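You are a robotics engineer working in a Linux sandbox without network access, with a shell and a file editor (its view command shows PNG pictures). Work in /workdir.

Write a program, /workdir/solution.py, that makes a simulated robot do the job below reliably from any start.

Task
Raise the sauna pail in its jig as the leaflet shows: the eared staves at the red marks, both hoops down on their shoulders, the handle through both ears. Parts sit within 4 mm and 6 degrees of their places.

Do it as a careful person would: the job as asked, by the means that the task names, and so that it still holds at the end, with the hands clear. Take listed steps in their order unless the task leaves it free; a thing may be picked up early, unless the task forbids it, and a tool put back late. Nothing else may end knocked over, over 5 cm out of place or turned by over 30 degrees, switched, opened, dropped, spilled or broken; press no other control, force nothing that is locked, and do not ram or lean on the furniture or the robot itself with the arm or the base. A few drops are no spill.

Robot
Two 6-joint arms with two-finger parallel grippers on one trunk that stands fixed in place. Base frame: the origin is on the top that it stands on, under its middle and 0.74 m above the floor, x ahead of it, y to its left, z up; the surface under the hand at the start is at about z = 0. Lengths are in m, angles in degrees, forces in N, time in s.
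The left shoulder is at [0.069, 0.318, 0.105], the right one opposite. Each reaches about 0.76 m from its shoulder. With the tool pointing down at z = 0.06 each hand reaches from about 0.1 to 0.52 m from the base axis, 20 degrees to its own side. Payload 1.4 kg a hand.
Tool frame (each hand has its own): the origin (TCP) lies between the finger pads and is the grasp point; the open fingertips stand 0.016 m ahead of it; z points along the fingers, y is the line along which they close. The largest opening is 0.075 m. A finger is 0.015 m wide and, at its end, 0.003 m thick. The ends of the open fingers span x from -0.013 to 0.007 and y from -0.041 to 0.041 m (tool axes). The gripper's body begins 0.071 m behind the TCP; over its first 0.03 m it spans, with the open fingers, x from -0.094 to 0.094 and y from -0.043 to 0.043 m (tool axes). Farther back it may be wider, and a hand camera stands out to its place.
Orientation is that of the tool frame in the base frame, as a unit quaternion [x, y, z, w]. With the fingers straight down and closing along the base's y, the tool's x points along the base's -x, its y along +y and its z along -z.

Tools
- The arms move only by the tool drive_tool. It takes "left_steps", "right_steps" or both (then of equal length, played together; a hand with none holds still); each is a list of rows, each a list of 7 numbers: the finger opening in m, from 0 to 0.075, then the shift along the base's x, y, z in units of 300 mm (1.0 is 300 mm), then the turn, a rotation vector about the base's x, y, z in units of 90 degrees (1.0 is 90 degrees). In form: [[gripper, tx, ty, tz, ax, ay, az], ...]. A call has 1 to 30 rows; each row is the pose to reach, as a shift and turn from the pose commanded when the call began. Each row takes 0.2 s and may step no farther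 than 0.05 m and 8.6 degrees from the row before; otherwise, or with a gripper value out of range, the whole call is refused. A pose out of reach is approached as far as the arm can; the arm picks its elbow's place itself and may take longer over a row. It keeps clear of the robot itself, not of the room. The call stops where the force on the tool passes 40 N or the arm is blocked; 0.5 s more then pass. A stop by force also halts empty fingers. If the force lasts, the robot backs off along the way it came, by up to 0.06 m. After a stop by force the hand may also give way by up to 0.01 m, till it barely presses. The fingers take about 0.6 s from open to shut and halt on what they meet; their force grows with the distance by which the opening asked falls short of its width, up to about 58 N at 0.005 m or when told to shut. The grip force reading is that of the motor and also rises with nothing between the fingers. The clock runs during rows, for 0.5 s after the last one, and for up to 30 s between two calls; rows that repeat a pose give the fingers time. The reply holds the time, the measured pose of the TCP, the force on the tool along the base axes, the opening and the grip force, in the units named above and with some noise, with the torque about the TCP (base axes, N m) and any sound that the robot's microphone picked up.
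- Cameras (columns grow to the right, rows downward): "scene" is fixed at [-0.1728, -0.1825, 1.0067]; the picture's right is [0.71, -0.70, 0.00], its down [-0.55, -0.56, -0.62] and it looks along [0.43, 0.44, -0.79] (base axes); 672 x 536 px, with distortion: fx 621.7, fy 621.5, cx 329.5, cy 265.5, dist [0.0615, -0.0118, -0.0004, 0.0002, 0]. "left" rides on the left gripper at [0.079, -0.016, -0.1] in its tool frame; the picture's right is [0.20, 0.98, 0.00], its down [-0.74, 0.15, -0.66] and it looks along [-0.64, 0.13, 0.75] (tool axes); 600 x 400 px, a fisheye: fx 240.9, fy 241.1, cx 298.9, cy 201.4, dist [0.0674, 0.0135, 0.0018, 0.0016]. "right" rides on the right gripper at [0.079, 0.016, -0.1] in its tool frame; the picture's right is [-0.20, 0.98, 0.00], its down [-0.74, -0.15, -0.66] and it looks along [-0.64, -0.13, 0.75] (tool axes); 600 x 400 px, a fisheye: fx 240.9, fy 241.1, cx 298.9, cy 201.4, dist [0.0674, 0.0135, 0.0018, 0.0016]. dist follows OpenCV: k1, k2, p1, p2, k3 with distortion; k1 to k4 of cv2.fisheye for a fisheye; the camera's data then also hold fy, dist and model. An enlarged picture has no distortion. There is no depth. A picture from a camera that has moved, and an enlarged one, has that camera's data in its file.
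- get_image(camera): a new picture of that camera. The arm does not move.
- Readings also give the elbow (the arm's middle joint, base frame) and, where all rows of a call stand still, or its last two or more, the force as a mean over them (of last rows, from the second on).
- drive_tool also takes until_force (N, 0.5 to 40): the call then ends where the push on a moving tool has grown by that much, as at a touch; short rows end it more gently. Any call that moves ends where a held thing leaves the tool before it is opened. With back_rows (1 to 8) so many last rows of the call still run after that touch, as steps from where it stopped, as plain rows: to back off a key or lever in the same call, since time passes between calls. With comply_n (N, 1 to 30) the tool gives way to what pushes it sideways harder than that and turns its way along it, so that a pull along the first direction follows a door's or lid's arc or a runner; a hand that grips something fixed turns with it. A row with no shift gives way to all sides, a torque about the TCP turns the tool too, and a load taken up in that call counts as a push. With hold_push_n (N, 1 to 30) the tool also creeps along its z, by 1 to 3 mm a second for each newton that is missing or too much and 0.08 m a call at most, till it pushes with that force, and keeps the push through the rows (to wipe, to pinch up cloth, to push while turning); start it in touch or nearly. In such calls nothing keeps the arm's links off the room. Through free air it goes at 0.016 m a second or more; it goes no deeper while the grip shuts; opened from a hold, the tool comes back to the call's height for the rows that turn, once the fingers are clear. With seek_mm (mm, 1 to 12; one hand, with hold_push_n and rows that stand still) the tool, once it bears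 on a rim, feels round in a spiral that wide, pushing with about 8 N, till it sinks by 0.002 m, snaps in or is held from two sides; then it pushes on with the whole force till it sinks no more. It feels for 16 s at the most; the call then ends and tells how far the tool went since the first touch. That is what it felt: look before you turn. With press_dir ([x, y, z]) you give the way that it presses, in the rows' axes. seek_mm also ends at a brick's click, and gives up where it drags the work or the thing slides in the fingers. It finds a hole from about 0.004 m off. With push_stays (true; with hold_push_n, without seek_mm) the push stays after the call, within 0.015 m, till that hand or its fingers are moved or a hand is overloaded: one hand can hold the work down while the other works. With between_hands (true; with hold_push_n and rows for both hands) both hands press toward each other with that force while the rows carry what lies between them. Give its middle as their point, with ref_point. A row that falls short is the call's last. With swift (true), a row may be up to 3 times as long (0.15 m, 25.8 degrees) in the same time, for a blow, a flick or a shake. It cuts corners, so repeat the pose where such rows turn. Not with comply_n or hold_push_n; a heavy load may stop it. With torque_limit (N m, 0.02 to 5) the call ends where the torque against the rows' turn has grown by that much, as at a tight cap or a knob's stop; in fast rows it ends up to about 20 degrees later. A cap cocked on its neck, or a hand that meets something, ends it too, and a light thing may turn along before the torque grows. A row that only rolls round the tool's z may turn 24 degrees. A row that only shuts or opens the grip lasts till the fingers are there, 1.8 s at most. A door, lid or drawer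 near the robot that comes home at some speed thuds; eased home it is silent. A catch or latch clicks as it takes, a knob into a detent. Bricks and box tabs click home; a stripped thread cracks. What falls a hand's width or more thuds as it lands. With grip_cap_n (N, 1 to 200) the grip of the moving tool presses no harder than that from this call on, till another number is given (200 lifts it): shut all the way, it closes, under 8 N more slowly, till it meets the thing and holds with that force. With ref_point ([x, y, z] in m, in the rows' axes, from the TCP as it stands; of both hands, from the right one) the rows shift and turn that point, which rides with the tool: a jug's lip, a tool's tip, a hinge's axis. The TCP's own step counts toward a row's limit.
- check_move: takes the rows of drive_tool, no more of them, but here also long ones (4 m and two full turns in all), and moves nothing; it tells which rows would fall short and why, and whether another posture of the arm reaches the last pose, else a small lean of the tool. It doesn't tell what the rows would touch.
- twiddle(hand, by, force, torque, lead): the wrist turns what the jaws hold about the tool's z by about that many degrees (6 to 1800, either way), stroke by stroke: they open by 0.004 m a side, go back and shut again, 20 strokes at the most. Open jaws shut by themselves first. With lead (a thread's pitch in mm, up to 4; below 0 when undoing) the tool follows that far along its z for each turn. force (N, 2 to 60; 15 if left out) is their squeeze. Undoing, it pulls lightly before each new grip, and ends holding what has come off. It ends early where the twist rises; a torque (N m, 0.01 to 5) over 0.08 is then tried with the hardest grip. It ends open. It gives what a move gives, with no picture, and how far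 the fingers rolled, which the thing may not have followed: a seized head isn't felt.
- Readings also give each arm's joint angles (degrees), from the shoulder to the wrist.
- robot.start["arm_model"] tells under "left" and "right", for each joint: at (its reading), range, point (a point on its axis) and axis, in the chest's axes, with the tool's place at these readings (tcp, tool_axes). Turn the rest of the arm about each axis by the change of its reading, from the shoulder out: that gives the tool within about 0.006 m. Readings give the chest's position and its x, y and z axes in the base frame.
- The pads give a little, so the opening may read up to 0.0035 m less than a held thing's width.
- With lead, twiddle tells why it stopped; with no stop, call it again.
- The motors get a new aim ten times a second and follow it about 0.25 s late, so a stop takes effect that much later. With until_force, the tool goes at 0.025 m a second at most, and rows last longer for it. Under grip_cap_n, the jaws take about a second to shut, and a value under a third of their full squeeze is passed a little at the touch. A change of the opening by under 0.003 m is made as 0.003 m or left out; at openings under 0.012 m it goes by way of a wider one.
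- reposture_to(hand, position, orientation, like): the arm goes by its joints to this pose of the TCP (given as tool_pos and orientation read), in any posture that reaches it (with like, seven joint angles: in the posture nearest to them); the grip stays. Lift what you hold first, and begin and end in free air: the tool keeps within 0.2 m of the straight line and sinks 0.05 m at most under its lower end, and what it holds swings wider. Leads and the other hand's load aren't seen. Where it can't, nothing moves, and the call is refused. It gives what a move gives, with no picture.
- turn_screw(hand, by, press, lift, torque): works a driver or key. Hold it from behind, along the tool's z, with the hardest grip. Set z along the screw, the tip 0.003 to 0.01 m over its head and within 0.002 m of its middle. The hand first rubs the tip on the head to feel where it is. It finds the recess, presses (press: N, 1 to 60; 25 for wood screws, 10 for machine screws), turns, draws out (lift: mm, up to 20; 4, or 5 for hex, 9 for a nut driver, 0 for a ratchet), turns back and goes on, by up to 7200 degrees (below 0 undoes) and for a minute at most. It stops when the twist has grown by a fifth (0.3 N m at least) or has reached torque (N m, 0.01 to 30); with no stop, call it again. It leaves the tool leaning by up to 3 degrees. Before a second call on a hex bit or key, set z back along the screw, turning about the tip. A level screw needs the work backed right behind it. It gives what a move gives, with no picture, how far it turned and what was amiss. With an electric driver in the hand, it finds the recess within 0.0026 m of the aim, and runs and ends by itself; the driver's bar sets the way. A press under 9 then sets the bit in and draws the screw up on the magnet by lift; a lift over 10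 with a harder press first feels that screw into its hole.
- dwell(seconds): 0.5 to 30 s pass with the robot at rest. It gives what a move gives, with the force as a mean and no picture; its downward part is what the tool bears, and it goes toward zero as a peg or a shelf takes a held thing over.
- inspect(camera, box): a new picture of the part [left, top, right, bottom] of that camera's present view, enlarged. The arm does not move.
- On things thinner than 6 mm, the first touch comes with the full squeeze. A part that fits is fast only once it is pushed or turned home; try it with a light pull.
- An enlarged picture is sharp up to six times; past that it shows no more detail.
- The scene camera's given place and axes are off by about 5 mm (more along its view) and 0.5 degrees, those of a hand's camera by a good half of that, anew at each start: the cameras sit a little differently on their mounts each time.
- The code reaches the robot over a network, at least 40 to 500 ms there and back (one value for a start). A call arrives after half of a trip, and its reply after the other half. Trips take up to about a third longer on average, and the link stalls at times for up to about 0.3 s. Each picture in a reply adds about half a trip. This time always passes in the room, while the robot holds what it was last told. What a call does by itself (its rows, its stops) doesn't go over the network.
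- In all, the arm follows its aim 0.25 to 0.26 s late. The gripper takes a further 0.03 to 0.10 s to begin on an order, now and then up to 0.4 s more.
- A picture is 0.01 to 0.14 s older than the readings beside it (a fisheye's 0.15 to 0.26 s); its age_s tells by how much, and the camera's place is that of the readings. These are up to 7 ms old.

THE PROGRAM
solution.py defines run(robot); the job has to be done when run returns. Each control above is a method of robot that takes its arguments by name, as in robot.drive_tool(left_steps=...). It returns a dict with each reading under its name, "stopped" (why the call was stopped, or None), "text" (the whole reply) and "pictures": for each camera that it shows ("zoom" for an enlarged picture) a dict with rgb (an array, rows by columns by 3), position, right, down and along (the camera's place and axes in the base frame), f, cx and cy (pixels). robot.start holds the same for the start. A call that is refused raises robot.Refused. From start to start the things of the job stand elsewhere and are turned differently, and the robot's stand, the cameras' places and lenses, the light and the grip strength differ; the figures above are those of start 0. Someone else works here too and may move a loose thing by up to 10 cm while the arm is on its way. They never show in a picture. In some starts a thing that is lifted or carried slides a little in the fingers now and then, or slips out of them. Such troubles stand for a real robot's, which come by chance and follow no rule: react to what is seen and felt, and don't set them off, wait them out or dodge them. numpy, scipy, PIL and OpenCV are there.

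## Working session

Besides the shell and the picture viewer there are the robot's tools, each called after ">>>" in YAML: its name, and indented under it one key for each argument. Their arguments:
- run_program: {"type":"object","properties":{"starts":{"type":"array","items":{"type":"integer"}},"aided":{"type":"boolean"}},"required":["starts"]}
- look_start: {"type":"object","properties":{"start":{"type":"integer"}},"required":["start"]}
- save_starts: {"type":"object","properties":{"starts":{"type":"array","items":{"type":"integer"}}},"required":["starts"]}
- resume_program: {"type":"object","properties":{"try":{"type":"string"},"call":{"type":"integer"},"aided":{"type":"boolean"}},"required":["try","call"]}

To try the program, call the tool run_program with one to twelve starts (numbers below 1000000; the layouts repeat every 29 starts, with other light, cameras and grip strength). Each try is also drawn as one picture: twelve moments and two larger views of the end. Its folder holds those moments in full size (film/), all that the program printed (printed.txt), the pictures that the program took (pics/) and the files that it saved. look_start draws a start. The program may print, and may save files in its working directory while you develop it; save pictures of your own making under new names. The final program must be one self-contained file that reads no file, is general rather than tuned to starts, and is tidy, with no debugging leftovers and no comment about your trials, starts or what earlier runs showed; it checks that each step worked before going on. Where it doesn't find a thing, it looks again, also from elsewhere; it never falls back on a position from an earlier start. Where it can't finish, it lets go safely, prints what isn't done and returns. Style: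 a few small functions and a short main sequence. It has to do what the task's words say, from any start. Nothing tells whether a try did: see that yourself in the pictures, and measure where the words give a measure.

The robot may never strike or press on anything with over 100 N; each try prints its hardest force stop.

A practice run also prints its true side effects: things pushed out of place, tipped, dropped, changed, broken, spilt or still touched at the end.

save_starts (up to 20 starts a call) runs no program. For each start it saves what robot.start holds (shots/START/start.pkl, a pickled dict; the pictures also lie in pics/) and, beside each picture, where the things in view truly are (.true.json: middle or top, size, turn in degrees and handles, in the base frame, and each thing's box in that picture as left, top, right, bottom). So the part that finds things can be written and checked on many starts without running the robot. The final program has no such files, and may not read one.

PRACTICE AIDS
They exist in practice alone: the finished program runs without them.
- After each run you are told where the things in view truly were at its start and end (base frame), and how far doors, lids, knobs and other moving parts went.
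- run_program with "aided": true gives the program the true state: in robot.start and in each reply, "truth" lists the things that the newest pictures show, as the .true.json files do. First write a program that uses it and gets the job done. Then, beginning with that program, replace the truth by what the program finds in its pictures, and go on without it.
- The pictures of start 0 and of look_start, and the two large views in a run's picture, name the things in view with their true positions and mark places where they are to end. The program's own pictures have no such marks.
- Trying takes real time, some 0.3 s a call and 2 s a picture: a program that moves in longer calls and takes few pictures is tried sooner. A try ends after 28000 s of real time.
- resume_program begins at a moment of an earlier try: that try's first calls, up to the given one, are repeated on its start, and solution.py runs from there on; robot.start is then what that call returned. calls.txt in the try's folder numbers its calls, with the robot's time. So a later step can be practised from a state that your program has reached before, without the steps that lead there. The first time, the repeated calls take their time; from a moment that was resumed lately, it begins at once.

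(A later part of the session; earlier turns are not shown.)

```bash
cd /workdir; for s in 5 14 7 22; do echo "=== $s"; sed -n '/^== 9 /,/^== 10/p' runs/031_start$s/log.txt | grep -E "near|TROUBLE|SLID|settle" | cut -c1-100 | head -50; done
```

```text
=== 5
   settle 1.10 in 1
   near True [-0.08  0.85  0.43 -0.39 -0.03  0.01] 6 6
   SLID at call 279 plain stave [-0.54  0.05 -1.05 -1.21 -0.03  2.72]
   settle 0.78 in 6
   settle 0.57 in 2
   near True [ 1.03 -0.32  0.32 -0.16 -0.14 -0.18] 3 2.5
   near False [ 1.86 -0.81 13.03 -0.94 -1.16  0.11] 4 3
   settle 0.34 in 9
   near True [ 0.18 -0.63  0.29 -0.28 -0.12 -0.01] 3 2.5
   near False [-2.27  2.58  5.12  0.29  0.09 -0.16] 4 3
   settle 0.49 in 4
   near True [-0.6  -0.31  0.23 -0.06  0.2  -0.13] 3 2.5
   near False [-1.63  1.15  3.76 -0.    0.05 -0.14] 4 3
   settle 0.58 in 7
   near True [ 0.37 -0.35  0.2  -0.08 -0.18  0.12] 3 2.5
   near False [-0.34  1.3   6.44 -0.04 -0.28 -0.42] 4 3
   settle 0.58 in 1
   near True [-0.44  0.3  -0.18  0.02 -0.05  0.09] 3 2.5
   near False [-2.11  2.54  6.69 -0.03 -0.2  -0.01] 4 3
   settle 0.83 in 5
   settle 0.55 in 2
   near True [-0.52  0.13  0.14  0.01 -0.05  0.29] 3 2.5
   near False [-2.17  2.31  6.93 -0.04 -0.17 -0.25] 4 3
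   settle 0.47 in 3
   near True [ 0.25 -0.73 -0.96 -0.03  0.03 -0.04] 3 2.5
   near False [ 0.97 -0.76 13.17 -1.12 -1.32 -0.08] 4 3
   settle 0.65 in 5
   near True [ 0.92 -0.83  1.07 -0.28 -0.28 -0.03] 3 2.5
   near False [ 1.49 -1.06 13.39 -0.88 -1.06 -0.06] 4 3
   settle 0.66 in 5
   near True [ 0.92  0.29 -0.16  0.05 -0.14  0.29] 3 2.5
   near False [ 1.66  0.1  13.15 -0.89 -1.26  0.26] 4 3
   settle 0.38 in 1
   near True [-0.43 -0.39  0.52  0.08  0.15  0.1 ] 3 2.5
   near False [ 0.91 -0.96 13.3  -0.92 -1.09  0.11] 4 3
   settle 0.63 in 2
   settle 0.70 in 3
   near True [ 0.32  0.57 -0.12  0.03 -0.12 -0.14] 3 2.5
   near True [-0.34  0.52  0.75 -0.05 -0.11  0.22] 4 3
   near True [-0.43 -0.86  0.82 -0.2  -0.13 -0.6 ] 3 4
=== 14
   settle 0.56 in 1
   near True [-0.07  0.02 -0.13  0.05  0.26 -0.02] 6 6
   settle 0.35 in 2
   settle 0.41 in 3
   near True [ 0.29 -0.33 -0.55 -0.12 -0.01  0.  ] 3 2.5
   near False [ 1.06 -0.6   5.37 -0.59 -0.67  0.06] 4 3
   settle 0.39 in 2
   near True [-0.11  0.03  0.25  0.08  0.13 -0.16] 3 2.5
   near False [-0.16  0.07  5.47 -0.49 -0.54  0.4 ] 4 3
   settle 0.49 in 2
   near True [0.36 0.03 0.07 0.05 0.07 0.01] 3 2.5
   near False [-0.1  -0.09  6.02 -0.58 -0.6   0.13] 4 3
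   settle 0.31 in 3
   near True [ 0.69  0.64 -0.14  0.2  -0.05  0.22] 3 2.5
   near False [ 2.24 -0.85  5.32 -0.6  -0.87  0.22] 4 3
   settle 0.33 in 7
   near True [-0.47  0.02 -0.23  0.04  0.1   0.08] 3 2.5
   near False [ 0.81  0.07  5.28 -0.36 -0.51  0.1 ] 4 3
   settle 0.99 in 2
   settle 0.53 in 3
   near True [ 0.94  0.2   0.4   0.1  -0.14  0.  ] 3 2.5
   near False [-1.42  1.58  5.69  0.03  0.01 -0.04] 4 3
   settle 0.43 in 4
   near True [-0.72 -0.06  0.07 -0.02  0.22  0.02] 3 2.5
   near True [-2.56  2.03  1.71  0.16  0.33  0.04] 4 3
   near True [-0.88  1.75  0.78  0.33  0.07  0.62] 3 4
=== 7
   settle 0.36 in 6
   near True [ 0.32  0.2   0.1   0.19  0.14 -0.22] 6 6
   settle 0.75 in 3
   settle 0.48 in 3
   near True [ 0.4  -0.64 -0.1  -0.07 -0.07 -0.17] 3 2.5
   near False [-2.13  1.8   6.24 -0.1  -0.2  -0.23] 4 3
   settle 0.28 in 5
   near True [ 0.08  0.13 -0.13  0.07  0.02 -0.04] 3 2.5
   near False [-2.81  2.89  5.82  0.08 -0.07 -0.09] 4 3
   settle 0.62 in 3
   near True [-1.29  0.66 -1.01  0.29  0.3  -0.36] 3 2.5
   near False [-2.19  1.69  5.92 -0.08 -0.25 -0.14] 4 3
   settle 0.39 in 5
   near True [-0.87  0.05 -0.83  0.08  0.34  0.03] 3 2.5
   near False [-0.8   2.95  6.05 -0.06 -0.46  0.06] 4 3
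   settle 0.36 in 6
   near True [-1.19 -0.15 -1.31  0.22  0.24 -0.14] 3 2.5
   near False [-2.71  1.63  9.32 -0.26 -0.37 -0.11] 4 3
   settle 0.72 in 4
   settle 0.70 in 4
   near True [-0.66  0.7  -1.05  0.21  0.06 -0.06] 3 2.5
   near True [-0.44  0.71  1.2   0.11 -0.01 -0.09] 4 3
   near True [-0.44  0.8  -0.12  0.79  0.25  0.67] 3 4
=== 22
   settle 0.87 in 0
   near True [ 0.7  -0.11  0.14  0.02  0.12  0.1 ] 6 6
   settle 0.89 in 1
   settle 0.66 in 2
   near True [-0.27  0.11  0.49 -0.1  -0.1  -0.2 ] 3 2.5
   near True [ 0.45 -0.31 -1.37  0.    0.02  0.04] 4 3
   TROUBLE at call 287: the plain stave is off its seat
   settle 0.98 in 0
   near True [ 0.1   0.44  0.19  0.08  0.1  -0.  ] 6 6
   settle 0.53 in 2
   settle 0.42 in 2
   near True [-0.1  -0.47  0.32 -0.32  0.   -0.16] 3 2.5
   near True [-0.04  0.63 -0.38 -0.01  0.19  0.16] 4 3
   near True [-0.3  -0.03 -0.22  0.25 -0.6   0.49] 3 4
```

```bash
cd /workdir; ls; wc -l src/*; cat src/a_geo.py src/b_models.py
```

```text
AB.pkl
__pycache__
ana1.py
ana2.py
ana3.py
b_all.py
b_jig.py
b_parts.py
b_stave.py
ba0.pkl
ba0.py
ba1.pkl
ba1.py
ba2.py
build.sh
bundle.py
cams.pkl
cfg.json
dev.py
fing.py
fing2.py
geo0.py
kin.py
mont.py
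old
ov.sh
pail.py
pics
runs
scenecams.pkl
shots
solution.py
src
start0
t1.py
t2.py
t_b1.py
t_ck.py
t_cover.py
t_g4.py
t_gam.py
t_grasp.py
t_grasp2.py
t_grasp3.py
t_h1.py
t_h2.py
t_h3.py
t_h4.py
t_h5.py
t_hand.py
t_hoop.py
t_lead.py
t_lead2.py
t_lead3.py
t_leaf.py
t_leaf2.py
t_leaf3.py
t_lim.py
t_m2.py
t_m3.py
t_m4.py
t_mock.py
t_off.py
t_pic.py
t_pin.py
t_press.py
t_q.py
t_rod.py
t_rod2.py
t_rod3.py
t_rod4.py
t_scene.py
t_scene2.py
t_servo.py
t_show.py
t_v.py
v
vis0.py
x_metro.py
x_pinch.py
x_snap.py
  143 src/a_geo.py
   98 src/b_models.py
  145 src/c_vision.py
  218 src/d_arm.py
  147 src/e_cell.py
   90 src/f_find.py
  329 src/g_job.py
  119 src/z_dev.py
 1289 total
"""Raise the sauna pail in its jig with the left arm.

Lengths are in mm and angles in degrees. Poses are 4x4 matrices in the jig's frame: the origin
lies under the jig's middle and the red marks lie on the y axis. Models of the parts are fitted
to the edges in the hand camera's pictures; the same fits keep the arm's own errors calibrated.
"""
import contextlib
import functools
import itertools

import cv2
import numpy as np
from numpy.linalg import inv, norm
from scipy.ndimage import gaussian_filter1d
from scipy.spatial import ConvexHull
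from scipy.spatial.transform import Rotation

RNG = np.random.default_rng(0)


class Trouble(Exception):
    """A step that could not be done."""


def require(condition, complaint):
    if not condition:
        raise Trouble(complaint)


# ---------------------------------------------------------------- poses

def frame(x=0, y=0, z=0, rx=0, ry=0, rz=0):
    """The pose with this position and rotation vector."""
    pose = np.eye(4)
    pose[:3, :3] = cv2.Rodrigues(np.radians([rx, ry, rz]))[0]
    pose[:3, 3] = x, y, z
    return pose


def offset(a, b):
    """The shift and the rotation vector that lead from pose b to pose a."""
    turn = cv2.Rodrigues(a[:3, :3] @ b[:3, :3].T)[0].ravel()
    return np.r_[a[:3, 3] - b[:3, 3], np.degrees(turn)]


def moved(pose, step):
    """The pose after a shift and a turn about its own origin, both in the outer axes."""
    result = frame(0, 0, 0, *step[3:]) @ pose
    result[:3, 3] = pose[:3, 3] + step[:3]
    return result


def near(pose, goal, distance, angle):
    miss = offset(pose, goal)
    return norm(miss[:3]) < distance and norm(miss[3:]) < angle


def raised(pose, height):
    return frame(z=height) @ pose


def apply(pose, points):
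    return points @ pose[:3, :3].T + pose[:3, 3]


def unit(vectors):
    return vectors / (norm(vectors, axis=-1, keepdims=True) + 1e-12)


# ---------------------------------------------------------------- shapes

def trace(points, closed=True, radius=0, spacing=4):
    """Samples along a polyline, as rows of position, direction and radius (for a rod's outline)."""
    points = np.array(points, float)
    ends = np.roll(points, -1, axis=0) if closed else points[1:]
    rows = []
    for a, b in zip(points, ends):
        count = int(norm(b - a) / spacing) + 1
        rows += [[*(a + (b - a) * (i + 0.5) / count), *unit(b - a), radius] for i in range(count)]
    return np.array(rows)


def arc(radius, z, count=120, start=0, end=360):
    angles = np.radians(np.linspace(start, end, count, endpoint=end - start < 360))
    return np.c_[radius * np.cos(angles), radius * np.sin(angles), np.full(count, z)]


def circle(radius, z):
    return trace(arc(radius, z, max(24, int(radius * 1.6))))


def decagon(apothem, z):
    return arc(apothem / np.cos(np.radians(18)), z, 10)


def rectangle(x0, x1, y0, y1, z):
    return np.array([(x0, y0, z), (x1, y0, z), (x1, y1, z), (x0, y1, z)], float)


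def box(x0, x1, y0, y1, z0, z1):
    return rectangle(x0, x1, y0, y1, z0), rectangle(x0, x1, y0, y1, z1)


def ring(inner, outer, z0, z1):
    """A ring as a list of convex blocks."""
    return [[np.r_[arc(inner + 0.4, z, 2, a, a + 15), arc(outer, z, 2, a + 15, a)] for z in (z0, z1)]
            for a in range(0, 360, 15)]


class Part:
    """A rigid thing: convex blocks (each a lower and an upper outline) and the edges that show."""

    def __init__(self, name, blocks, edges=(), pose=np.eye(4)):
        self.name, self.pose = name, pose
        self.edges = np.vstack([np.zeros((0, 7)), *edges])
        hulls = [np.unique(ConvexHull(np.vstack(b)).equations.round(4), axis=0) for b in blocks]
        self.planes = np.array([np.resize(h, (max(map(len, hulls)), 4)) for h in hulls])
        lines = [line for block in blocks for line in (*block, *zip(*block))]
        wire = np.vstack([np.r_[trace(line, len(line) > 2)[:, :3], line] for line in lines])
        self.wire = wire[np.unique((wire / 2.5).round(), axis=0, return_index=True)[1]]
        self.middle, self.half = (wire.max(0) + wire.min(0)) / 2, np.ptp(wire, axis=0) / 2

    def distance(self, points, limit):
        """The least distance of these points (in the part's frame) from the part, up to a limit."""
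        points = points[(abs(points - self.middle) < self.half + limit).all(1)]
        return (self.planes[..., :3] @ points.T + self.planes[..., 3:]).max(1).min(initial=limit)

    def hides(self, eye, points):
        """Which of the points (in the part's frame) the part hides from the eye."""
        height = self.planes[..., :3] @ eye[:, None] + self.planes[..., 3:] + 0.3
        slope = self.planes[..., :3] @ (points - eye).T + 1e-9
        entry = np.where(slope < 0, -height / slope, 0).max(1)
        leave = np.where(slope > 0, -height / slope, 1).min(1)
        return ((entry > 0) & (entry < np.minimum(leave, 1))).any(0)


def gap(a, pose_a, b, pose_b, limit):
    """The clearance between two parts, up to a limit."""
    a_in_b = inv(pose_b) @ pose_a
    if (abs(apply(a_in_b, a.middle) - b.middle) > b.half + abs(a_in_b[:3, :3]) @ a.half + limit).any():
        return limit
    return min(b.distance(apply(a_in_b, a.wire), limit), a.distance(apply(inv(a_in_b), b.wire), limit))


# ---------------------------------------------------------------- the kit and the hand

FLOOR, PLATFORM, RIM = 12, 22, 28          # the jig's groove floor, middle and ring
INSIDE, STAVE_TOP, HOLE = 66, 125, 168.5   # a stave's inner face, top and ear hole
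ON_TABLE = (5, 5, 1, 0.3, 0.3, 4)          # the spread of a first guess at a level thing's pose
CRADLE = (140, -415, 27)                   # where the cradle holds the handle's near end
SLOTS = [(x, y) for y in (170, -170) for x in (-74, -22, 30, 82, 134)]
MOUNT = frame(79, -16.4, -100.8)
MOUNT[:3, :3] = [[0.2037, -0.7380, -0.6433], [0.9790, 0.1535, 0.1339], [0, -0.6571, 0.7538]]


class Piece(Part):
    """A part of the pail, with its width in the fingers, how loosely it lies and how it may be turned."""

    def __init__(self, name, blocks, edges, width, spread, turns=(), pose=np.eye(4)):
        super().__init__(name, blocks, edges, pose)
        self.width, self.spread, self.turns = width, spread, turns


def make_jig():
    """The jig with its two racks and the handle's cradle."""
    blocks = [box(-99.9, 99.9, -99.9, 99.9, 0, FLOOR - 0.6), (decagon(65.6, 0), decagon(65.6, PLATFORM)),
              *ring(82.5, 96, 0, RIM), box(125, 155, -384, -266, 0, 19)]
    edges = [trace(blocks[0][1]), trace(blocks[1][1]), circle(96, RIM), circle(83.55, RIM)]
    edges += [trace(rectangle(-16, 16, 84.5 * s, 94.65 * s, RIM)) for s in (1, -1)]
    for y in (170, -170):
        blocks.append(box(-98, 158, y - 35, y + 35, 0, RIM))
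        edges.append(trace(blocks[-1][1]))
    edges += [trace(rectangle(x - 8.3, x + 8.3, y - 26.3, y + 26.3, RIM)) for x, y in SLOTS]
    return Part("jig", blocks, edges)


def make_leaflet():
    face = [(0, -210, 0), (0, 210, 0), (140, 210, 270), (140, -210, 270)]
    tent = rectangle(0, 200, -210, 210, 0), rectangle(140, 144, -210, 210, 270)
    return Part("leaflet", [tent], [trace(face)])


def make_stave(eared, pose):
    """The origin is the middle of the foot's inner edge; x points out of the pail."""
    def outline(radius, z, inner=INSIDE):
        flat = [(inner, 0.321 * inner, z), (inner, -0.321 * inner, z)]
        return np.r_[arc(radius, z, 7, -17.83, 17.83), flat] - (INSIDE, 0, 0)
    steps = [(80.8, 2, 32), (77.7, 32, 92), (74.2, 92, 122.5)]
    blocks = [(outline(r, z0), outline(r, z1)) for r, z0, z1 in steps]
    blocks += [(outline(78.8, 0, INSIDE + 2), blocks[0][0]), (blocks[2][1], outline(72, STAVE_TOP))]
    edges = [trace(cut[:7], False) for block in blocks[:3] for cut in block]
    edges += [trace([low[i], high[i]], False) for low, high in blocks[:3] for i in (0, 6, 7, 8)]
    edges += [trace(blocks[0][0][7:], False), trace(blocks[4][1])]
    edges += [trace(cut[side], False, spacing=1) for cut in (blocks[3][0], blocks[4][1]) for side in ([6, 7], [8, 0])]
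    if eared:
        head = [(0, -16, STAVE_TOP), *[(0, y, 174 + z) for z, y, _ in arc(16, 0, 11, -90, 90)], (0, 16, STAVE_TOP)]
        blocks.append((np.array(head), np.add(head, (7, 0, 0))))
        edges += [trace(face[side], False) for face in blocks[-1] for side in (slice(2), slice(-2, None))]
        edges += [trace([(x, y, HOLE + z) for y, z, _ in arc(7.65, 0, 24)]) for x in (0, 7)]
    return Piece("eared stave" if eared else "plain stave", blocks, edges, 8, (0.7, 0.2, 0.2, 0.05, 0.2, 1.5), pose=pose)


def make_bottom():
    blocks = [(decagon(65.6, 0), decagon(65.6, 11.5)), (arc(11.2, 11.5, 12), arc(11.2, 48.5, 12))]
    edges = [trace(blocks[0][0]), trace(blocks[0][1])]
    edges += [trace([(0, 0, 13), (0, 0, 46)], False, r, spacing=2) for r in (10.7, -10.7)]
    return Piece("bottom", blocks, edges, 22, ON_TABLE, range(0, 36, 6))


def make_hoop(name, inner, height):
    edges = [circle(r, z) for r in (inner, inner + 1.8) for z in (0, height)]
    hoop = Piece(name, ring(inner, inner + 1.8, 0, height), edges, 2, (5, 5, 1, 0.3, 0.3, 0.01), [0])
    hoop.inner, hoop.height = inner, height
    return hoop


def make_handle():
    """The origin is the middle of the near end; the rod runs along y."""
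    cuts = [arc(radius, y, 16)[:, [0, 2, 1]] for y, radius in ((0, 5.1), (2, 7), (178, 7), (180, 5.1))]
    edges = [trace([(0, 2, 0), (0, 178, 0)], False, r, spacing=2) for r in (7, -7)]
    edges += [trace(cut, spacing=1.5) for cut in cuts]
    return Piece("handle", list(zip(cuts, cuts[1:])), edges, 14, (3, 3, 1, 0.3, 0.01, 2), range(-15, 16, 3))


@functools.cache
def make_hand(opening):
    """The gripper and its camera in the tool's frame."""
    profile = [(16, -8, 5, 3), (1, -21, 5, 5.2), (-14, -33, 5, 8.6), (-26, -50, 5, 13.4),
               (-40, -94, 6, 19.5), (-65, -96, 8, 22)]
    blocks = [box(-96, 8, -43, 43, -101, -65), box(-80, -8, -36, 36, -200, -101),
              box(66, 106, -36, 4, -124, -81), box(-15, 70, -26, -6, -135, -108)]
    edges = []
    for side in (1, -1):
        y = opening / 2
        cuts = [rectangle(x0, x1, side * y, side * (y + thick), z) for z, x0, x1, thick in profile]
        blocks += zip(cuts, cuts[1:])
        outer = [(4.45, 4.59, 13), (4.51, 6.56, 2), (4.46, 8.79, -10), (4.84, 14.63, -25), (4.94, 21.95, -43)]
        inner = [(-13.58, 1.62, 12), (-21.49, 1.62, 3), (-27.32, 1.62, -6), (-33.44, 1.62, -15)]
        edges += [trace(np.add(line, (0, y, 0)) * (1, side, 1), False) for line in (outer, inner)]
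    return Part("hand", blocks, edges)
```

```bash
cd /workdir; cat src/c_vision.py src/d_arm.py
```

```text
# ---------------------------------------------------------------- pictures

class View:
    """A picture and its lens. Points and edges are given in the camera's frame.

    Whoever takes the picture sets world and tool: the jig's and the left tool's pose in that frame.
    """

    def __init__(self, picture):
        self.fisheye = picture.get("model") == "fisheye"
        self.bend = picture.get("dist", [0])[:4 if self.fisheye else 2]
        self.focal = np.array([picture["f"], picture.get("fy", picture["f"])])
        self.centre = np.array([picture["cx"], picture["cy"]])
        self.stated = frame(*np.multiply(picture["position"], 1000))
        self.stated[:3, :3] = np.transpose([picture[k] for k in ("right", "down", "along")])
        self.world = self.tool = inv(self.stated)
        self.image = cv2.GaussianBlur(picture["rgb"].astype(np.float32) + 25, (0, 0), 0.7)

    def project(self, points):
        flat = points[..., :2] / np.maximum(points[..., 2:], 1)
        radius = norm(flat, axis=-1, keepdims=True) + 1e-9
        angle = np.arctan(radius) if self.fisheye else np.minimum(radius, 1.2)
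        stretch = np.polyval([*self.bend[::-1], 1], angle ** 2)
        return flat / radius * angle * stretch * self.focal + self.centre

    def inside(self, pixels):
        framed = ((pixels > 4) & (pixels < np.subtract(self.image.shape[1::-1], 5))).all(-1)
        return framed & (norm(pixels - self.centre, axis=-1) < (285 if self.fisheye else np.inf))

    def outline(self, edges, pose):
        """The points, pixels and pixel normals of a part's edge samples."""
        points, along = apply(pose, edges[:, :3]), edges[:, 3:6] @ pose[:3, :3].T
        points = points + edges[:, 6:] * unit(np.cross(along, points))
        pixels = self.project(points)
        return points, pixels, unit(self.project(points + 0.1 * along) - pixels)[:, ::-1] * (1, -1)

    def contrast(self, pixels, normals, reach):
        """The colour contrast across each edge sample, in half-pixel steps to either side."""
        steps = np.arange(-reach - 1, reach + 1.1, 0.5)[:, None, None]
        beside = np.array([-1.5, 0, 1.5])[:, None] * (normals[:, ::-1] * (1, -1))[:, None, None]
        grid = pixels[:, None, None] + steps * normals[:, None, None] + beside
        grid = grid.reshape(len(pixels), -1, 2).astype(np.float32)
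        colour = cv2.remap(self.image, grid, None, cv2.INTER_LINEAR, borderMode=cv2.BORDER_REPLICATE)
        colour = colour.reshape(len(pixels), -1, 3, 3).mean(2)
        return norm((colour[:, 2:] - colour[:, :-2]) / colour.mean(1, keepdims=True), axis=2)

    def visible(self, edges, pose, scenery):
        """The edge samples that none of the scenery (pairs of part and pose) hides."""
        points, pixels, _ = self.outline(edges, pose)
        shown = self.inside(pixels) & (points[:, 2] > 10)
        for part, place in scenery:
            back = inv(place)
            shown[shown] = ~part.hides(back[:3, 3], apply(back, points[shown]))
        return edges[shown]


def best_shift(contrast, slopes):
    """The change of parameters, of unit spread, that lays the edges on most contrast."""
    _, sizes, axes = np.linalg.svd(slopes, full_matrices=False)
    axes = axes[:6]
    slopes = slopes @ axes.T
    mean, cov = np.zeros(len(axes)), np.eye(len(axes))
    for _ in range(6):
        tries = RNG.multivariate_normal(mean, cov, 1500)
        blur = np.median(np.sqrt(np.sum(slopes @ cov * slopes, axis=1)))
        soft = gaussian_filter1d(np.minimum(contrast, 0.2), max(1, blur / 2), axis=1)
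        index = np.clip(2 * tries @ slopes.T + soft.shape[1] / 2, 0, soft.shape[1] - 1).astype(int)
        score = soft[np.arange(len(soft)), index].mean(1) - 0.0003 * np.sum(tries ** 2, axis=1)
        best = tries[np.argsort(-score)[:40]]
        mean, cov = best.mean(0), 1.3 * np.cov(best.T)
    return mean @ axes


def nearest_edges(contrast, reach):
    """How far off the nearest clear edge lies from each sample, and whether there is one."""
    steps = np.arange(-reach, reach + 0.1, 0.5)
    before, here, after = contrast[:, :-2], contrast[:, 1:-1], contrast[:, 2:]
    peaks = (here > after) & (here >= before) & (here > 0.03)
    score = peaks * np.minimum(here, 0.15) * np.exp(-(steps / reach) ** 2)
    between = 0.25 * (before - after) / np.minimum(before - 2 * here + after, -1e-9)
    return (steps + between)[np.arange(len(score)), score.argmax(1)], peaks.any(1)


def fit(view, part, place, cov, scenery, fewest=15):
    """Fit parameters, of prior covariance cov, on which the part's pose place(parameters) depends.

    Returns the parameters, their covariance and the share of the part's edges that were found.
    """
    root = np.linalg.cholesky(cov)
    eye = np.eye(len(cov))
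    guess = np.zeros(len(cov))
    for scale, reach in [(1, 0), (0.5, 0), (0.25, 0), (0, 3), (0, 2), (0, 2)]:
        pose = place(root @ guess)
        edges = view.visible(part.edges, pose, scenery(pose))
        if len(edges) < fewest:
            return root @ guess, cov, 0
        edges = RNG.permutation(edges)[:400 if scale else 1000]
        _, pixels, normals = view.outline(edges, pose)
        shifted = [view.outline(edges, place(root @ (guess + 0.01 * e)))[1] for e in eye]
        slopes = 100 * np.sum((shifted - pixels) * normals, axis=2).T
        spread = scale * np.median(norm(slopes, axis=1))
        if spread > 1:
            contrast = view.contrast(pixels, normals, min(60, int(3 * spread) + 3))
            guess += scale * best_shift(contrast, scale * slopes)
        elif reach:
            misses, found = nearest_edges(view.contrast(pixels, normals, reach), reach)
            step = 0 * guess
            for _ in range(6):
                weights = found / (1 + (4 * (misses - slopes @ step) / reach) ** 2) * 16 / np.sqrt(len(edges))
                information = eye + slopes.T * weights @ slopes
                step = np.linalg.solve(information, slopes.T * weights @ misses - guess)
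            guess += step
    share = np.mean(found & (abs(misses - slopes @ step) < 0.7))
    return root @ guess, root @ inv(information) @ root.T, share


def scan(view, part, spots, turns, count=3):
    """The likeliest poses of a part that stands level at one of the spots, turned by one of the turns."""
    across, down = (cv2.Sobel(np.log(view.image), cv2.CV_32F, *d) / 8 for d in ((1, 0), (0, 1)))
    angles = np.arange(12) * np.pi / 12
    maps = np.array([norm(across * np.cos(a) + down * np.sin(a), axis=2) for a in angles])
    maps = np.clip(maps - 2 * np.roll(maps, 6, axis=0), 0, 0.08)
    maps = np.array([cv2.GaussianBlur(cv2.dilate(m, np.ones((3, 3))), (0, 0), 1) for m in maps])
    spots = spots[view.inside(view.project(apply(view.world, spots)))]
    spots, turns = np.tile(spots, (len(turns), 1)), np.repeat(turns, len(spots))
    scores = np.zeros(len(spots))
    for i, edge in enumerate(RNG.permutation(part.edges)[:150]):
        if i % 15 == 14:
            keep = np.argsort(-scores)[:max(2000, len(scores) // 3)]
            spots, turns, scores = spots[keep], turns[keep], scores[keep]
        spin = np.exp(1j * np.radians(turns))
        point, along = (np.c_[(spin * complex(x, y)).real, (spin * complex(x, y)).imag, 0 * turns + z]
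                        for x, y, z in (edge[:3], edge[3:6]))
        _, pixels, normals = view.outline(np.c_[spots + point, along, 0 * turns + edge[6]], view.world)
        seen = view.inside(pixels)
        column, row = pixels[seen].round().astype(int).T
        scores[seen] += maps[np.round(np.arctan2(*normals[seen].T[::-1]) * 12 / np.pi).astype(int) % 12, row, column]
    poses = []
    while scores.any() and len(poses) < count:
        best = scores.argmax()
        poses.append(frame(*spots[best], rz=turns[best]))
        scores[norm(spots - spots[best], axis=1) < 30] = 0
    return poses


# ---------------------------------------------------------------- the arm

JOINTS = [0, 1, 3, 4, 5, 6]
BACKLASH = np.array([0.15, 0.03, 0, 0.05, 0.07, 0.05])
FRICTION = np.array([0.4, 0.85, 0.8, 0.6, 0.7, 0.5])      # how far an aim leads a moving joint
LOAD = np.array([0, 3, 0, 0, 0, 0])                       # how that grows per metre of the hand's lever
LEAD_RANGE = (-1.2, -2.2, -1.8, -3.2, -1.6, -1.3), (1, 2.2, 1.4, 1.4, 1.5, 1.4)
SAG = np.array([0, 0.5, 0, 4, 12, 4])                     # degrees per metre of the hand's lever
STRIDE = np.array([7, 8, 7, 5, 5, 3])                     # about the mm that a degree moves the hand
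ROW = np.array([300, 300, 300, 90, 90, 90])


class Arm:
    """The left arm: its kinematics, its errors and a servo that works against joint friction.

    The errors are those of the base's pose, the joints' zeros, their sag and the camera's mount.
    """

    def __init__(self, robot, base):
        start, model = robot.start, robot.start["arm_model"]["left"]
        self.robot, self.base = robot, base
        self.zero, self.limits = np.array(model["at"])[JOINTS], np.array(model["range"])[JOINTS].T
        self.limits[0, 2] = 25                            # the elbow is never stretched out
        self.pivots = 1000 * (np.array(model["point"])[JOINTS] + start["chest position"])
        self.axes = unit(np.array(model["axis"])[JOINTS])
        self.tool = frame(*1000 * np.add(model["tcp"], start["chest position"]))
        self.tool[:3, :3] = np.linalg.multi_dot(np.linalg.svd(np.transpose(model["tool_axes"]))[::2])
        self.error = np.zeros(24)
        self.cov = np.diag(np.square([15, 15, 6, 1, 1, 1, 1, 1, 1, 1.2, 2, 2,
                                      0.01, 1, 1, 3, 4, 4, 2.3, 2.3, 2.3, 0.25, 0.25, 0.25]))
        self.lead = np.array([-FRICTION, FRICTION])
        self.aim, self.opening = self.tool, 75
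        self.motor, self.slack = self.zero, np.zeros(6)
        self.read(start)

    def chain(self, q):
        """The tool's pose and the joints' axes and pivots in the base frame, by the drawing."""
        pose, axes, pivots = np.eye(4), [], []
        for axis, pivot, angle in zip(self.axes, self.pivots, q - self.zero):
            axes.append(pose[:3, :3] @ axis)
            pivots.append(apply(pose, pivot))
            step = frame(0, 0, 0, *axis * angle)
            step[:3, 3] = pivot - step[:3, :3] @ pivot
            pose = pose @ step
        return pose @ self.tool, axes, np.array(pivots)

    def nominal(self, q):
        """The tool's pose in the base frame by the drawing, and its Jacobian."""
        pose, axes, pivots = self.chain(q)
        return pose, np.c_[np.radians(np.cross(axes, pose[:3, 3] - pivots)), axes].T

    def spine(self, q):
        """Points along the middle of the arm, from above the shoulder to the wrist."""
        pivots = apply(frame(*self.error[:6]) @ self.base, self.chain(q)[2])
        return np.linspace(pivots[1:-1], pivots[2:], 9).transpose(1, 0, 2).reshape(-1, 3)[5:]

    def levers(self, q):
        """The lever, in metres, with which the hand's weight pulls on each joint."""
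        pose, slopes = self.nominal(q)
        return -(np.degrees(slopes[2]) + np.cross(slopes[3:].T, pose[:3, :3] @ (-35, 0, -90))[:, 2]) / 1000

    def pose(self, q=None, change=0):
        """The tool's true pose, now or at the joint angles q, with the errors changed by so much."""
        q, error = self.q if q is None else q, self.error + change
        bent = q + error[6:12] + (SAG + error[12:18]) * self.levers(q)
        return frame(*error[:6]) @ self.base @ self.nominal(bent)[0]

    def mount(self, change=0):
        return MOUNT @ frame(*(self.error + change)[18:])

    def slopes(self, q):
        return np.kron(np.eye(2), self.base[:3, :3]) @ self.nominal(q)[1]

    def solve(self, goal, q=None):
        """The joint angles for a pose of the tool, or None where it is out of reach."""
        if q is None:
            local = inv(self.base) @ goal
            bearing = np.degrees(np.arctan2(*(local[:3, 3] - self.pivots[0])[1::-1]))
            roll = np.degrees(np.arctan2(-local[0, 1], local[1, 1])) - bearing
            q = np.array([-bearing, 20, 80, 70, 90, (roll + 180) % 360 - 180])
        for _ in range(25):
            miss = offset(goal, self.pose(q))
            if norm(miss) < 0.02:
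                return q if self.leeway(q) > 1 else None
            step = np.linalg.solve(self.slopes(q), miss)
            q = q + step * min(1, 20 / abs(step).max())
        return None

    def leeway(self, q):
        return min((q - self.limits[0]).min(), (self.limits[1] - q).min())

    def read(self, reply):
        """Take in the readings; the tool's position refines the rounded joint angles."""
        motor = np.array(reply["left_joint angles"])[JOINTS]
        pose, slopes = self.nominal(motor)
        miss, slopes = 1000 * np.array(reply["left_tool_pos"]) - pose[:3, 3], slopes[:3]
        motor += slopes.T @ np.linalg.solve(slopes @ slopes.T + 8 * np.eye(3), miss)
        self.slack = np.clip(self.slack + (self.motor - motor) / 0.15, -1, 1)
        self.motor, self.q = motor, motor + BACKLASH * self.slack
        self.width, self.force = 1000 * reply["left_opening"], np.array(reply["left_contact_force"])

    def drive(self, aims, **options):
        """Command these joint angles one after the other, as rows of poses."""
        poses = [self.aim]
        for aim in aims:
            last, step = poses[-1], offset(self.nominal(aim)[0], poses[-1])
            count = int(max(norm(step[:3]) / 45, norm(step[3:]) / 8)) + 1
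            poses += [moved(last, step * (i + 1) / count) for i in range(count)]
        for first in range(1, len(poses), 30):
            rows = [[self.opening / 1000, *(offset(p, self.aim) / ROW).tolist()] for p in poses[first:first + 30]]
            reply = self.robot.drive_tool(left_steps=rows, **options)
            self.aim = poses[first + len(rows) - 1]
            self.read(reply)
            if reply["stopped"]:
                self.aim = self.nominal(self.motor)[0]
                return require(abs(self.motor - aims[-1]).max() < 5, "the arm was stopped: " + reply["stopped"])

    def follow(self, path, learn=True):
        """Drive through joint angles; each aim leads its joint by what friction takes."""
        ways = np.clip(np.diff([self.q, *path], axis=0) / 0.03, -1, 1)
        friction = (self.lead[1] - self.lead[0]) / 2 + LOAD * (self.levers(path[-1]) - 0.25)
        aims = np.clip(path + self.lead.mean(0) + ways * friction, *self.limits + [[0.3], [-0.3]])
        self.drive([*aims, aims[-1]])
        driven = np.flatnonzero(abs(ways[-1]) == 1)
        if len(path) > 1:
            self.slack[driven] = -ways[-1, driven]
            self.q = self.motor + BACKLASH * self.slack
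        if learn:
            self.lead[(ways[-1, driven] > 0).astype(int), driven] += np.clip((path[-1] - self.q)[driven], -0.5, 0.5) / 2
            self.lead = np.clip(self.lead, *LEAD_RANGE)

    def rest(self, opening=None):
        """Stand with no pull on the joints, and set the fingers' opening."""
        self.opening = self.opening if opening is None else opening
        self.drive([self.motor + self.lead.mean(0)] * (1 if opening is None else 5))

    def line(self, goal, stride=6, learn=True):
        """Move the tool along a straight line."""
        start, path = self.pose(), [self.q]
        step = offset(goal, start)
        count = int(norm(step * (1, 1, 1, 3, 3, 3)) / stride) + 1
        for i in range(count):
            path.append(self.solve(moved(start, step * (i + 1) / count), path[-1]))
            require(path[-1] is not None, "a pose is out of reach")
        self.follow(np.array(path[1:]), learn)

    def glide(self, goal, point=np.eye(4), stride=3):
        """Take a frame that rides on the tool to the goal in short steps, each from where it has got to."""
        start = self.pose() @ point
        step = offset(goal, start)
        count = int(norm(step[:3]) / stride) + 1
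        for i in range(count):
            target = moved(start, step * (i + 1) / count)
            self.line(target @ inv(point), np.inf)
            require(offset(target, self.pose() @ point)[:3] @ unit(step[:3]) < 5, "the way is blocked")

    @contextlib.contextmanager
    def way_back(self):
        """If what follows fails, take the tool back to where it stands now."""
        start = self.pose()
        try:
            yield
        except Trouble:
            self.glide(start, stride=4)
            raise

    def settle(self, goal, point=np.eye(4), weights=(1, 1, 1, 1.5, 1.5, 1.5), tolerance=0.7):
        """Bring a frame that rides on the tool to the goal, moving as few joints as will do."""
        def miss(q):
            return weights * offset(inv(goal) @ self.pose(q) @ point, np.eye(4))

        for attempt in range(14):
            now = miss(self.q)
            if norm(now) < tolerance:
                break
            require(attempt < 4 or norm(now) < 6, "the way is blocked")
            slopes = np.transpose([100 * (miss(self.q + 0.01 * e) - now) for e in np.eye(6)])
            options = []
            for used in list(itertools.product((0, 1), repeat=6))[1:]:
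                step = -np.linalg.lstsq(slopes * used, now, rcond=None)[0]
                options.append((np.sum((now + slopes @ step) ** 2) + np.sum((0.06 * slopes * used) ** 2), step))
            step = min(options, key=lambda option: option[0])[1]
            self.follow(np.array([np.clip(self.q + step, *(self.limits + [[1], [-1]]))]))
        return norm(miss(self.q))


def route(start, goal, free):
    """Joint angles from start to goal along which free(q) holds (RRT-connect, then shortcuts)."""
    def steps(a, b):
        return np.linspace(a, b, int(norm((b - a) * STRIDE) / 8) + 2)[1:]

    def grow(tree, target):
        nearest = np.argmin([norm((branch[-1] - target) * STRIDE) for branch in tree])
        way = list(itertools.takewhile(free, steps(tree[nearest][-1], target)))
        tree += [tree[nearest] + [q] for q in way[:0:-5][::-1]]
        return tree[nearest] + [target] if way and np.allclose(way[-1], target) else None

    trees, low, high = ([[start]], [[goal]]), np.minimum(start, goal), np.maximum(start, goal)
    for attempt in range(1500):
        side = attempt % 2
        if attempt:
            spread = np.array([10, 15, 20, 25, 15, 15]) * min(2, 0.5 + attempt / 60)
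            grow(trees[side], RNG.uniform(low - spread, high + spread))
        joined = grow(trees[1 - side], trees[side][-1][-1])
        if joined:
            path = trees[side][-1] + joined[-2::-1]
            path = path[::-1] if side else path
            break
    else:
        raise Trouble("no free way was found")
    path = np.vstack([start, *[steps(a, b) for a, b in zip(path, path[1:])]])
    for _ in range(25 if attempt else 0):
        i, j = sorted(RNG.choice(len(path), 2, replace=False))
        if all(map(free, RNG.permutation(steps(path[i], path[j])))):
            path = np.vstack([path[:i + 1], steps(path[i], path[j]), path[j + 1:]])
    return path[:0:-2][::-1]
```

```bash
cd /workdir; cat src/e_cell.py src/f_find.py
```

```text
# ---------------------------------------------------------------- the workplace

DOWN = frame(ry=180)
DRIFT = np.diag(np.square([0] * 6 + [0.06] * 6 + [0] * 12))
GIRTH = 36                                                # the radius of the arm's links
FOUND = 0.6                                               # the share of its edges by which a thing counts as seen


def best_of(fits):
    return max(fits, key=lambda entry: entry[0], default=(0, np.eye(4)))


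def looking(arm, x, y, z, lean, roll=0, swing=0):
    """A tool pose at this place that leans away from the arm's base, or swung aside from that."""
    bearing = np.degrees(np.arctan2(*((x, y, z) - apply(arm.base, arm.pivots[0]))[1::-1]))
    return frame(x, y, z, rz=bearing + swing) @ frame(ry=-lean) @ frame(rz=roll) @ DOWN


def reachable(arm, goal, point=np.eye(4)):
    """The goal for a frame that rides on the tool, leaned away from the arm's base as far as the wrist needs."""
    x, y = unit(goal[:2, 3] - apply(arm.base, arm.pivots[0])[:2])
    poses = (moved(goal, lean * np.array([0, 0, 0, y, -x, 0])) for lean in range(40))
    return next((pose for pose in poses if arm.solve(raised(pose, 5) @ inv(point)) is not None), goal)


class Cell:
    """What stands where, what the left hand holds, and the means to look and to move among it.

    The poses of the hand and of what it holds are given in the tool's frame.
    """

    def __init__(self, robot):
        self.robot, self.arm, self.hand, self.held = robot, Arm(robot, np.eye(4)), make_hand(75), None
        self.jig, self.bottom, self.handle = make_jig(), make_bottom(), make_handle()
        self.staves = [make_stave(x == SLOTS[-1][0], frame(x + 7.4, y, 6.2, rz=180)) for x, y in SLOTS]
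        self.hoops = [make_hoop("broad hoop", 78.9, 22), make_hoop("narrow hoop", 75.75, 14)]
        self.ears, self.parts = {-1: self.staves[9], 1: self.staves[4]}, [self.jig, *self.staves]
        self.shoulder = Part("shoulder", [box(-65, 65, -65, 65, -60, 130)])
        self.view = self.scene = View(robot.start["pictures"]["scene"])
        self.source = self.grip = self.width = None       # where and how the held piece was taken

    def riders(self):
        return [(part, part.pose) for part in (self.hand, self.held) if part]

    def scenery(self, part, pose, world):
        """All things with their poses in the camera's frame; the one part takes this pose."""
        things = [(p, world @ p.pose) for p in self.parts] + [(p, self.view.tool @ at) for p, at in self.riders()]
        return [(p, at) for p, at in things if p is not part] + [(part, pose)]

    def look(self, *viewpoint):
        """Take a picture with the hand camera and calibrate the arm on the jig in it."""
        arm = self.arm
        if viewpoint:
            self.travel(reachable(arm, looking(arm, *viewpoint)), 25)
        self.view = View(self.robot.get_image(camera="left")["pictures"]["left"])
        self.view.tool, arm.cov = inv(arm.mount()), arm.cov + DRIFT
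        return self.calibrate(self.jig, lambda z: inv(arm.pose(change=z) @ arm.mount(z)),
                              lambda pose: self.scenery(self.jig, pose, pose))

    def calibrate(self, part, place, scenery=lambda pose: []):
        arm = self.arm
        for doubt in (0, 20 * DRIFT):
            change, cov, share = fit(self.view, part, place, arm.cov + doubt, scenery)
            if share > FOUND:
                arm.error, arm.cov = arm.error + change, cov
                break
        self.view.world = inv(arm.pose() @ arm.mount())
        return share > FOUND

    def align(self, view, world, part, spread):
        """Adopt a picture of another camera, whose pose is corrected on a part that it shows."""
        self.view, view.tool = view, world @ self.arm.pose()
        change, _, share = fit(view, part, lambda z: frame(*z) @ world @ part.pose, np.diag(np.square(spread)),
                               lambda pose: self.scenery(part, pose, pose @ inv(part.pose)))
        view.world = frame(*change) @ world
        view.tool = view.world @ self.arm.pose()
        return share > 0.45

    def enlarge(self, camera, wide, point, half, part, spread):
        """The same for an enlarged picture round a point, of a camera that has not moved since its wide one."""
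        u, v = wide.project(apply(wide.world, point)).astype(int).tolist()
        close = View(self.robot.inspect(camera=camera, box=[u - half, v - half, u + half, v + half])["pictures"]["zoom"])
        return self.align(close, close.world @ wide.stated @ wide.world, part, spread)

    def overview(self, point):
        return self.enlarge("scene", self.scene, point, 110, self.jig, (0.1, 0.1, 3, 0.05, 0.05, 0.1))

    def measure(self, part, guess, spread, fewest=15):
        """The share of a part's edges found in the last picture, and its pose, from a guess of this spread."""
        view = self.view

        def pose(z):
            return frame(*z) @ guess if part is self.held else guess @ frame(*z)
        change, _, share = fit(view, part, lambda z: (view.tool if part is self.held else view.world) @ pose(z),
                               np.diag(np.square(spread)), lambda at: self.scenery(part, at, view.world), fewest)
        return share, pose(change)

    def locate(self, part, spread, least=FOUND, guesses=()):
        """Correct a part's pose by the last picture, starting from it or from the guesses; whether it was seen."""
        share, pose = best_of(self.measure(part, guess, spread, 70) for guess in guesses or [part.pose])
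        if share > least:
            part.pose = pose
        return share > least

    def clearance(self, q, riders, limit, skip=()):
        """How near the arm and the riders (parts with their poses in the tool's frame) come to anything."""
        pose, spine = self.arm.pose(q), self.arm.spine(q)
        parts = [part for part in self.parts if part not in skip]
        for part in parts:
            limit = part.distance(apply(inv(part.pose), spine), limit + GIRTH) - GIRTH
        for rider, place in riders:
            place = pose @ place
            limit = min(limit, (rider.wire @ place[2, :3]).min() + place[2, 3])
            for part in (*parts, self.shoulder):
                if limit > 0:
                    limit = gap(rider, place, part, part.pose, limit)
        return limit

    def room(self, pose, opening, skip=()):
        """How well a pose of the tool, and the way up from it, keep from things and from the joints' limits."""
        total = 0
        for height in (0, 20, 45):
            q = self.arm.solve(raised(pose, height))
            if q is None:
                return -np.inf
            room = self.clearance(q, [(make_hand(opening), np.eye(4))], 30, skip)
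            total -= 1 / max(0.01, min(room, 1.5 * self.arm.leeway(q)))
        return total

    def travel(self, goal, margin=10):
        """Take the tool to a pose by a way that keeps the margin, as far as the ends allow."""
        arm, riders = self.arm, self.riders()
        ends = [arm.q, arm.solve(goal)]
        require(ends[1] is not None, "a pose is out of reach")
        room = [self.clearance(q, riders, margin) for q in ends]

        def free(q):
            away = [max(0, norm((q - end) * STRIDE) - 40) for end in ends]
            need = min(margin, *[min(0.6 * r, r - 1) + 0.1 * d for r, d in zip(room, away)])
            return arm.leeway(q) > 0.5 and self.clearance(q, riders, need + 1) > need
        arm.follow(route(*ends, free))

    def set_fingers(self, opening):
        self.arm.rest(opening)
        self.hand = make_hand(round(self.arm.width, 1))


# ---------------------------------------------------------------- finding things

TABLE_VIEWS = [(-30, -270, 250, 28, -20), (-100, 250, 250, 20, 0), (0, -260, 250, 28, -60),
               (60, 200, 250, 28, 0), (-180, -320, 250, 28, 30), (-120, 320, 250, 28, -30)]
PAIL_VIEWS = [(-20, -160, 220, 40, 60), (-20, 160, 220, 40, -40)]
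HANDLE_VIEW = (-100, -10, 260, 40, -20)


def grid(middle, reach, spacing=4):
    steps = np.arange(-reach, reach, spacing)
    return np.array([(x, y, 0) for x in steps for y in steps], float) + middle


def search(cell, part, spots, turns, spread=ON_TABLE):
    """The best fit of a level part in the last picture: the share of its edges found, and its pose."""
    guesses = scan(cell.view, part, spots, turns)
    return best_of(cell.measure(part, guess, spread, len(part.edges) / 3) for guess in guesses)


def find_station(cell):
    """Find the jig and the leaflet in the scene picture; if the arm is in the way, raise and swing it."""
    arm, leaflet, parts = cell.arm, make_leaflet(), cell.parts
    for swing in (0, -35, 70, 0):
        cell.view, cell.parts = View(cell.robot.get_image(camera="scene")["pictures"]["scene"]), []
        cell.view.tool = cell.view.world @ arm.pose()
        share, pose = search(cell, cell.jig, grid(arm.pivots[0] * (1, 1, 0) + (350, 0, 0), 350, 5), range(-8, 9, 4))
        leaflet_share, leaflet.pose = search(cell, leaflet, grid(pose[:3, 3] + (400, 0, 0), 280, 5), range(-12, 13, 3))
        cell.parts = parts
        if min(share, leaflet_share) > 0.48:
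            break
        arm.line(reachable(arm, looking(arm, *arm.pose()[:2, 3], 250, 25)))
        arm.follow(np.linspace(arm.q, arm.q + (swing, 0, 0, 0, 0, 0), 20))
    else:
        raise Trouble("the jig and its leaflet were not found")
    arm.base, leaflet.pose, cell.scene.world = inv(pose), inv(pose) @ leaflet.pose, cell.view.world @ pose
    cell.shoulder.pose = arm.base @ frame(*arm.pivots[0])
    cell.parts.append(leaflet)


def calibrate_arm(cell):
    """Look at the jig and at the fingers in several postures, then round the table."""
    seen = 0
    for viewpoint in ((), (-70, 0, 250, 25, 0), (-30, -40, 250, 25, -80), (-30, 40, 250, 25, 80)):
        seen += cell.look(*viewpoint)
        cell.calibrate(cell.hand, lambda z: inv(cell.arm.mount(z)))
    require(seen > 1, "the hand camera does not find the jig")
    for viewpoint in TABLE_VIEWS[:2]:
        cell.look(*viewpoint)
        for piece in (cell.bottom, *cell.hoops, cell.handle):
            if piece not in cell.parts:
                spot(cell, piece)


def spot(cell, piece):
    """Search the last picture for a loose piece, and note it if it is there."""
    spots = grid(CRADLE, 60, 3) if piece is cell.handle else grid((0, 0, 0), 550)
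    share, pose = search(cell, piece, spots, piece.turns, piece.spread)
    if share > (0.5 if piece in cell.hoops else FOUND):
        piece.pose = pose
        cell.parts.append(piece)


def find(cell, piece):
    """Look for a piece from one place after another, first near where it last was."""
    for viewpoint in sorted(TABLE_VIEWS, key=lambda place: norm(place[:3] - piece.pose[:3, 3])):
        if piece not in cell.parts:
            cell.look(*viewpoint)
            spot(cell, piece)
    require(piece in cell.parts, f"the {piece.name} was not found")


def confirm(cell, piece, least):
    """Look at a piece again; if it ought to show and does not, forget its place."""
    cell.look()
    share, pose = cell.measure(piece, piece.pose, piece.spread, 70)
    if share > least:
        piece.pose = pose
    elif share:
        cell.parts.remove(piece)
        raise Trouble(f"the {piece.name} is not where it was")


def seated(cell, piece, seat, spread, distance, angle, guesses, viewpoints=((), *PAIL_VIEWS)):
    """Whether some picture, of the hand's or of the scene camera, shows a piece this near its seat."""
    for viewpoint in viewpoints:
        for picture in (lambda: cell.look(*viewpoint), lambda: cell.overview(seat[:3, 3])):
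            if picture() and cell.locate(piece, spread, 0.45, guesses) and near(piece.pose, seat, distance, angle):
                return True
    return False
```

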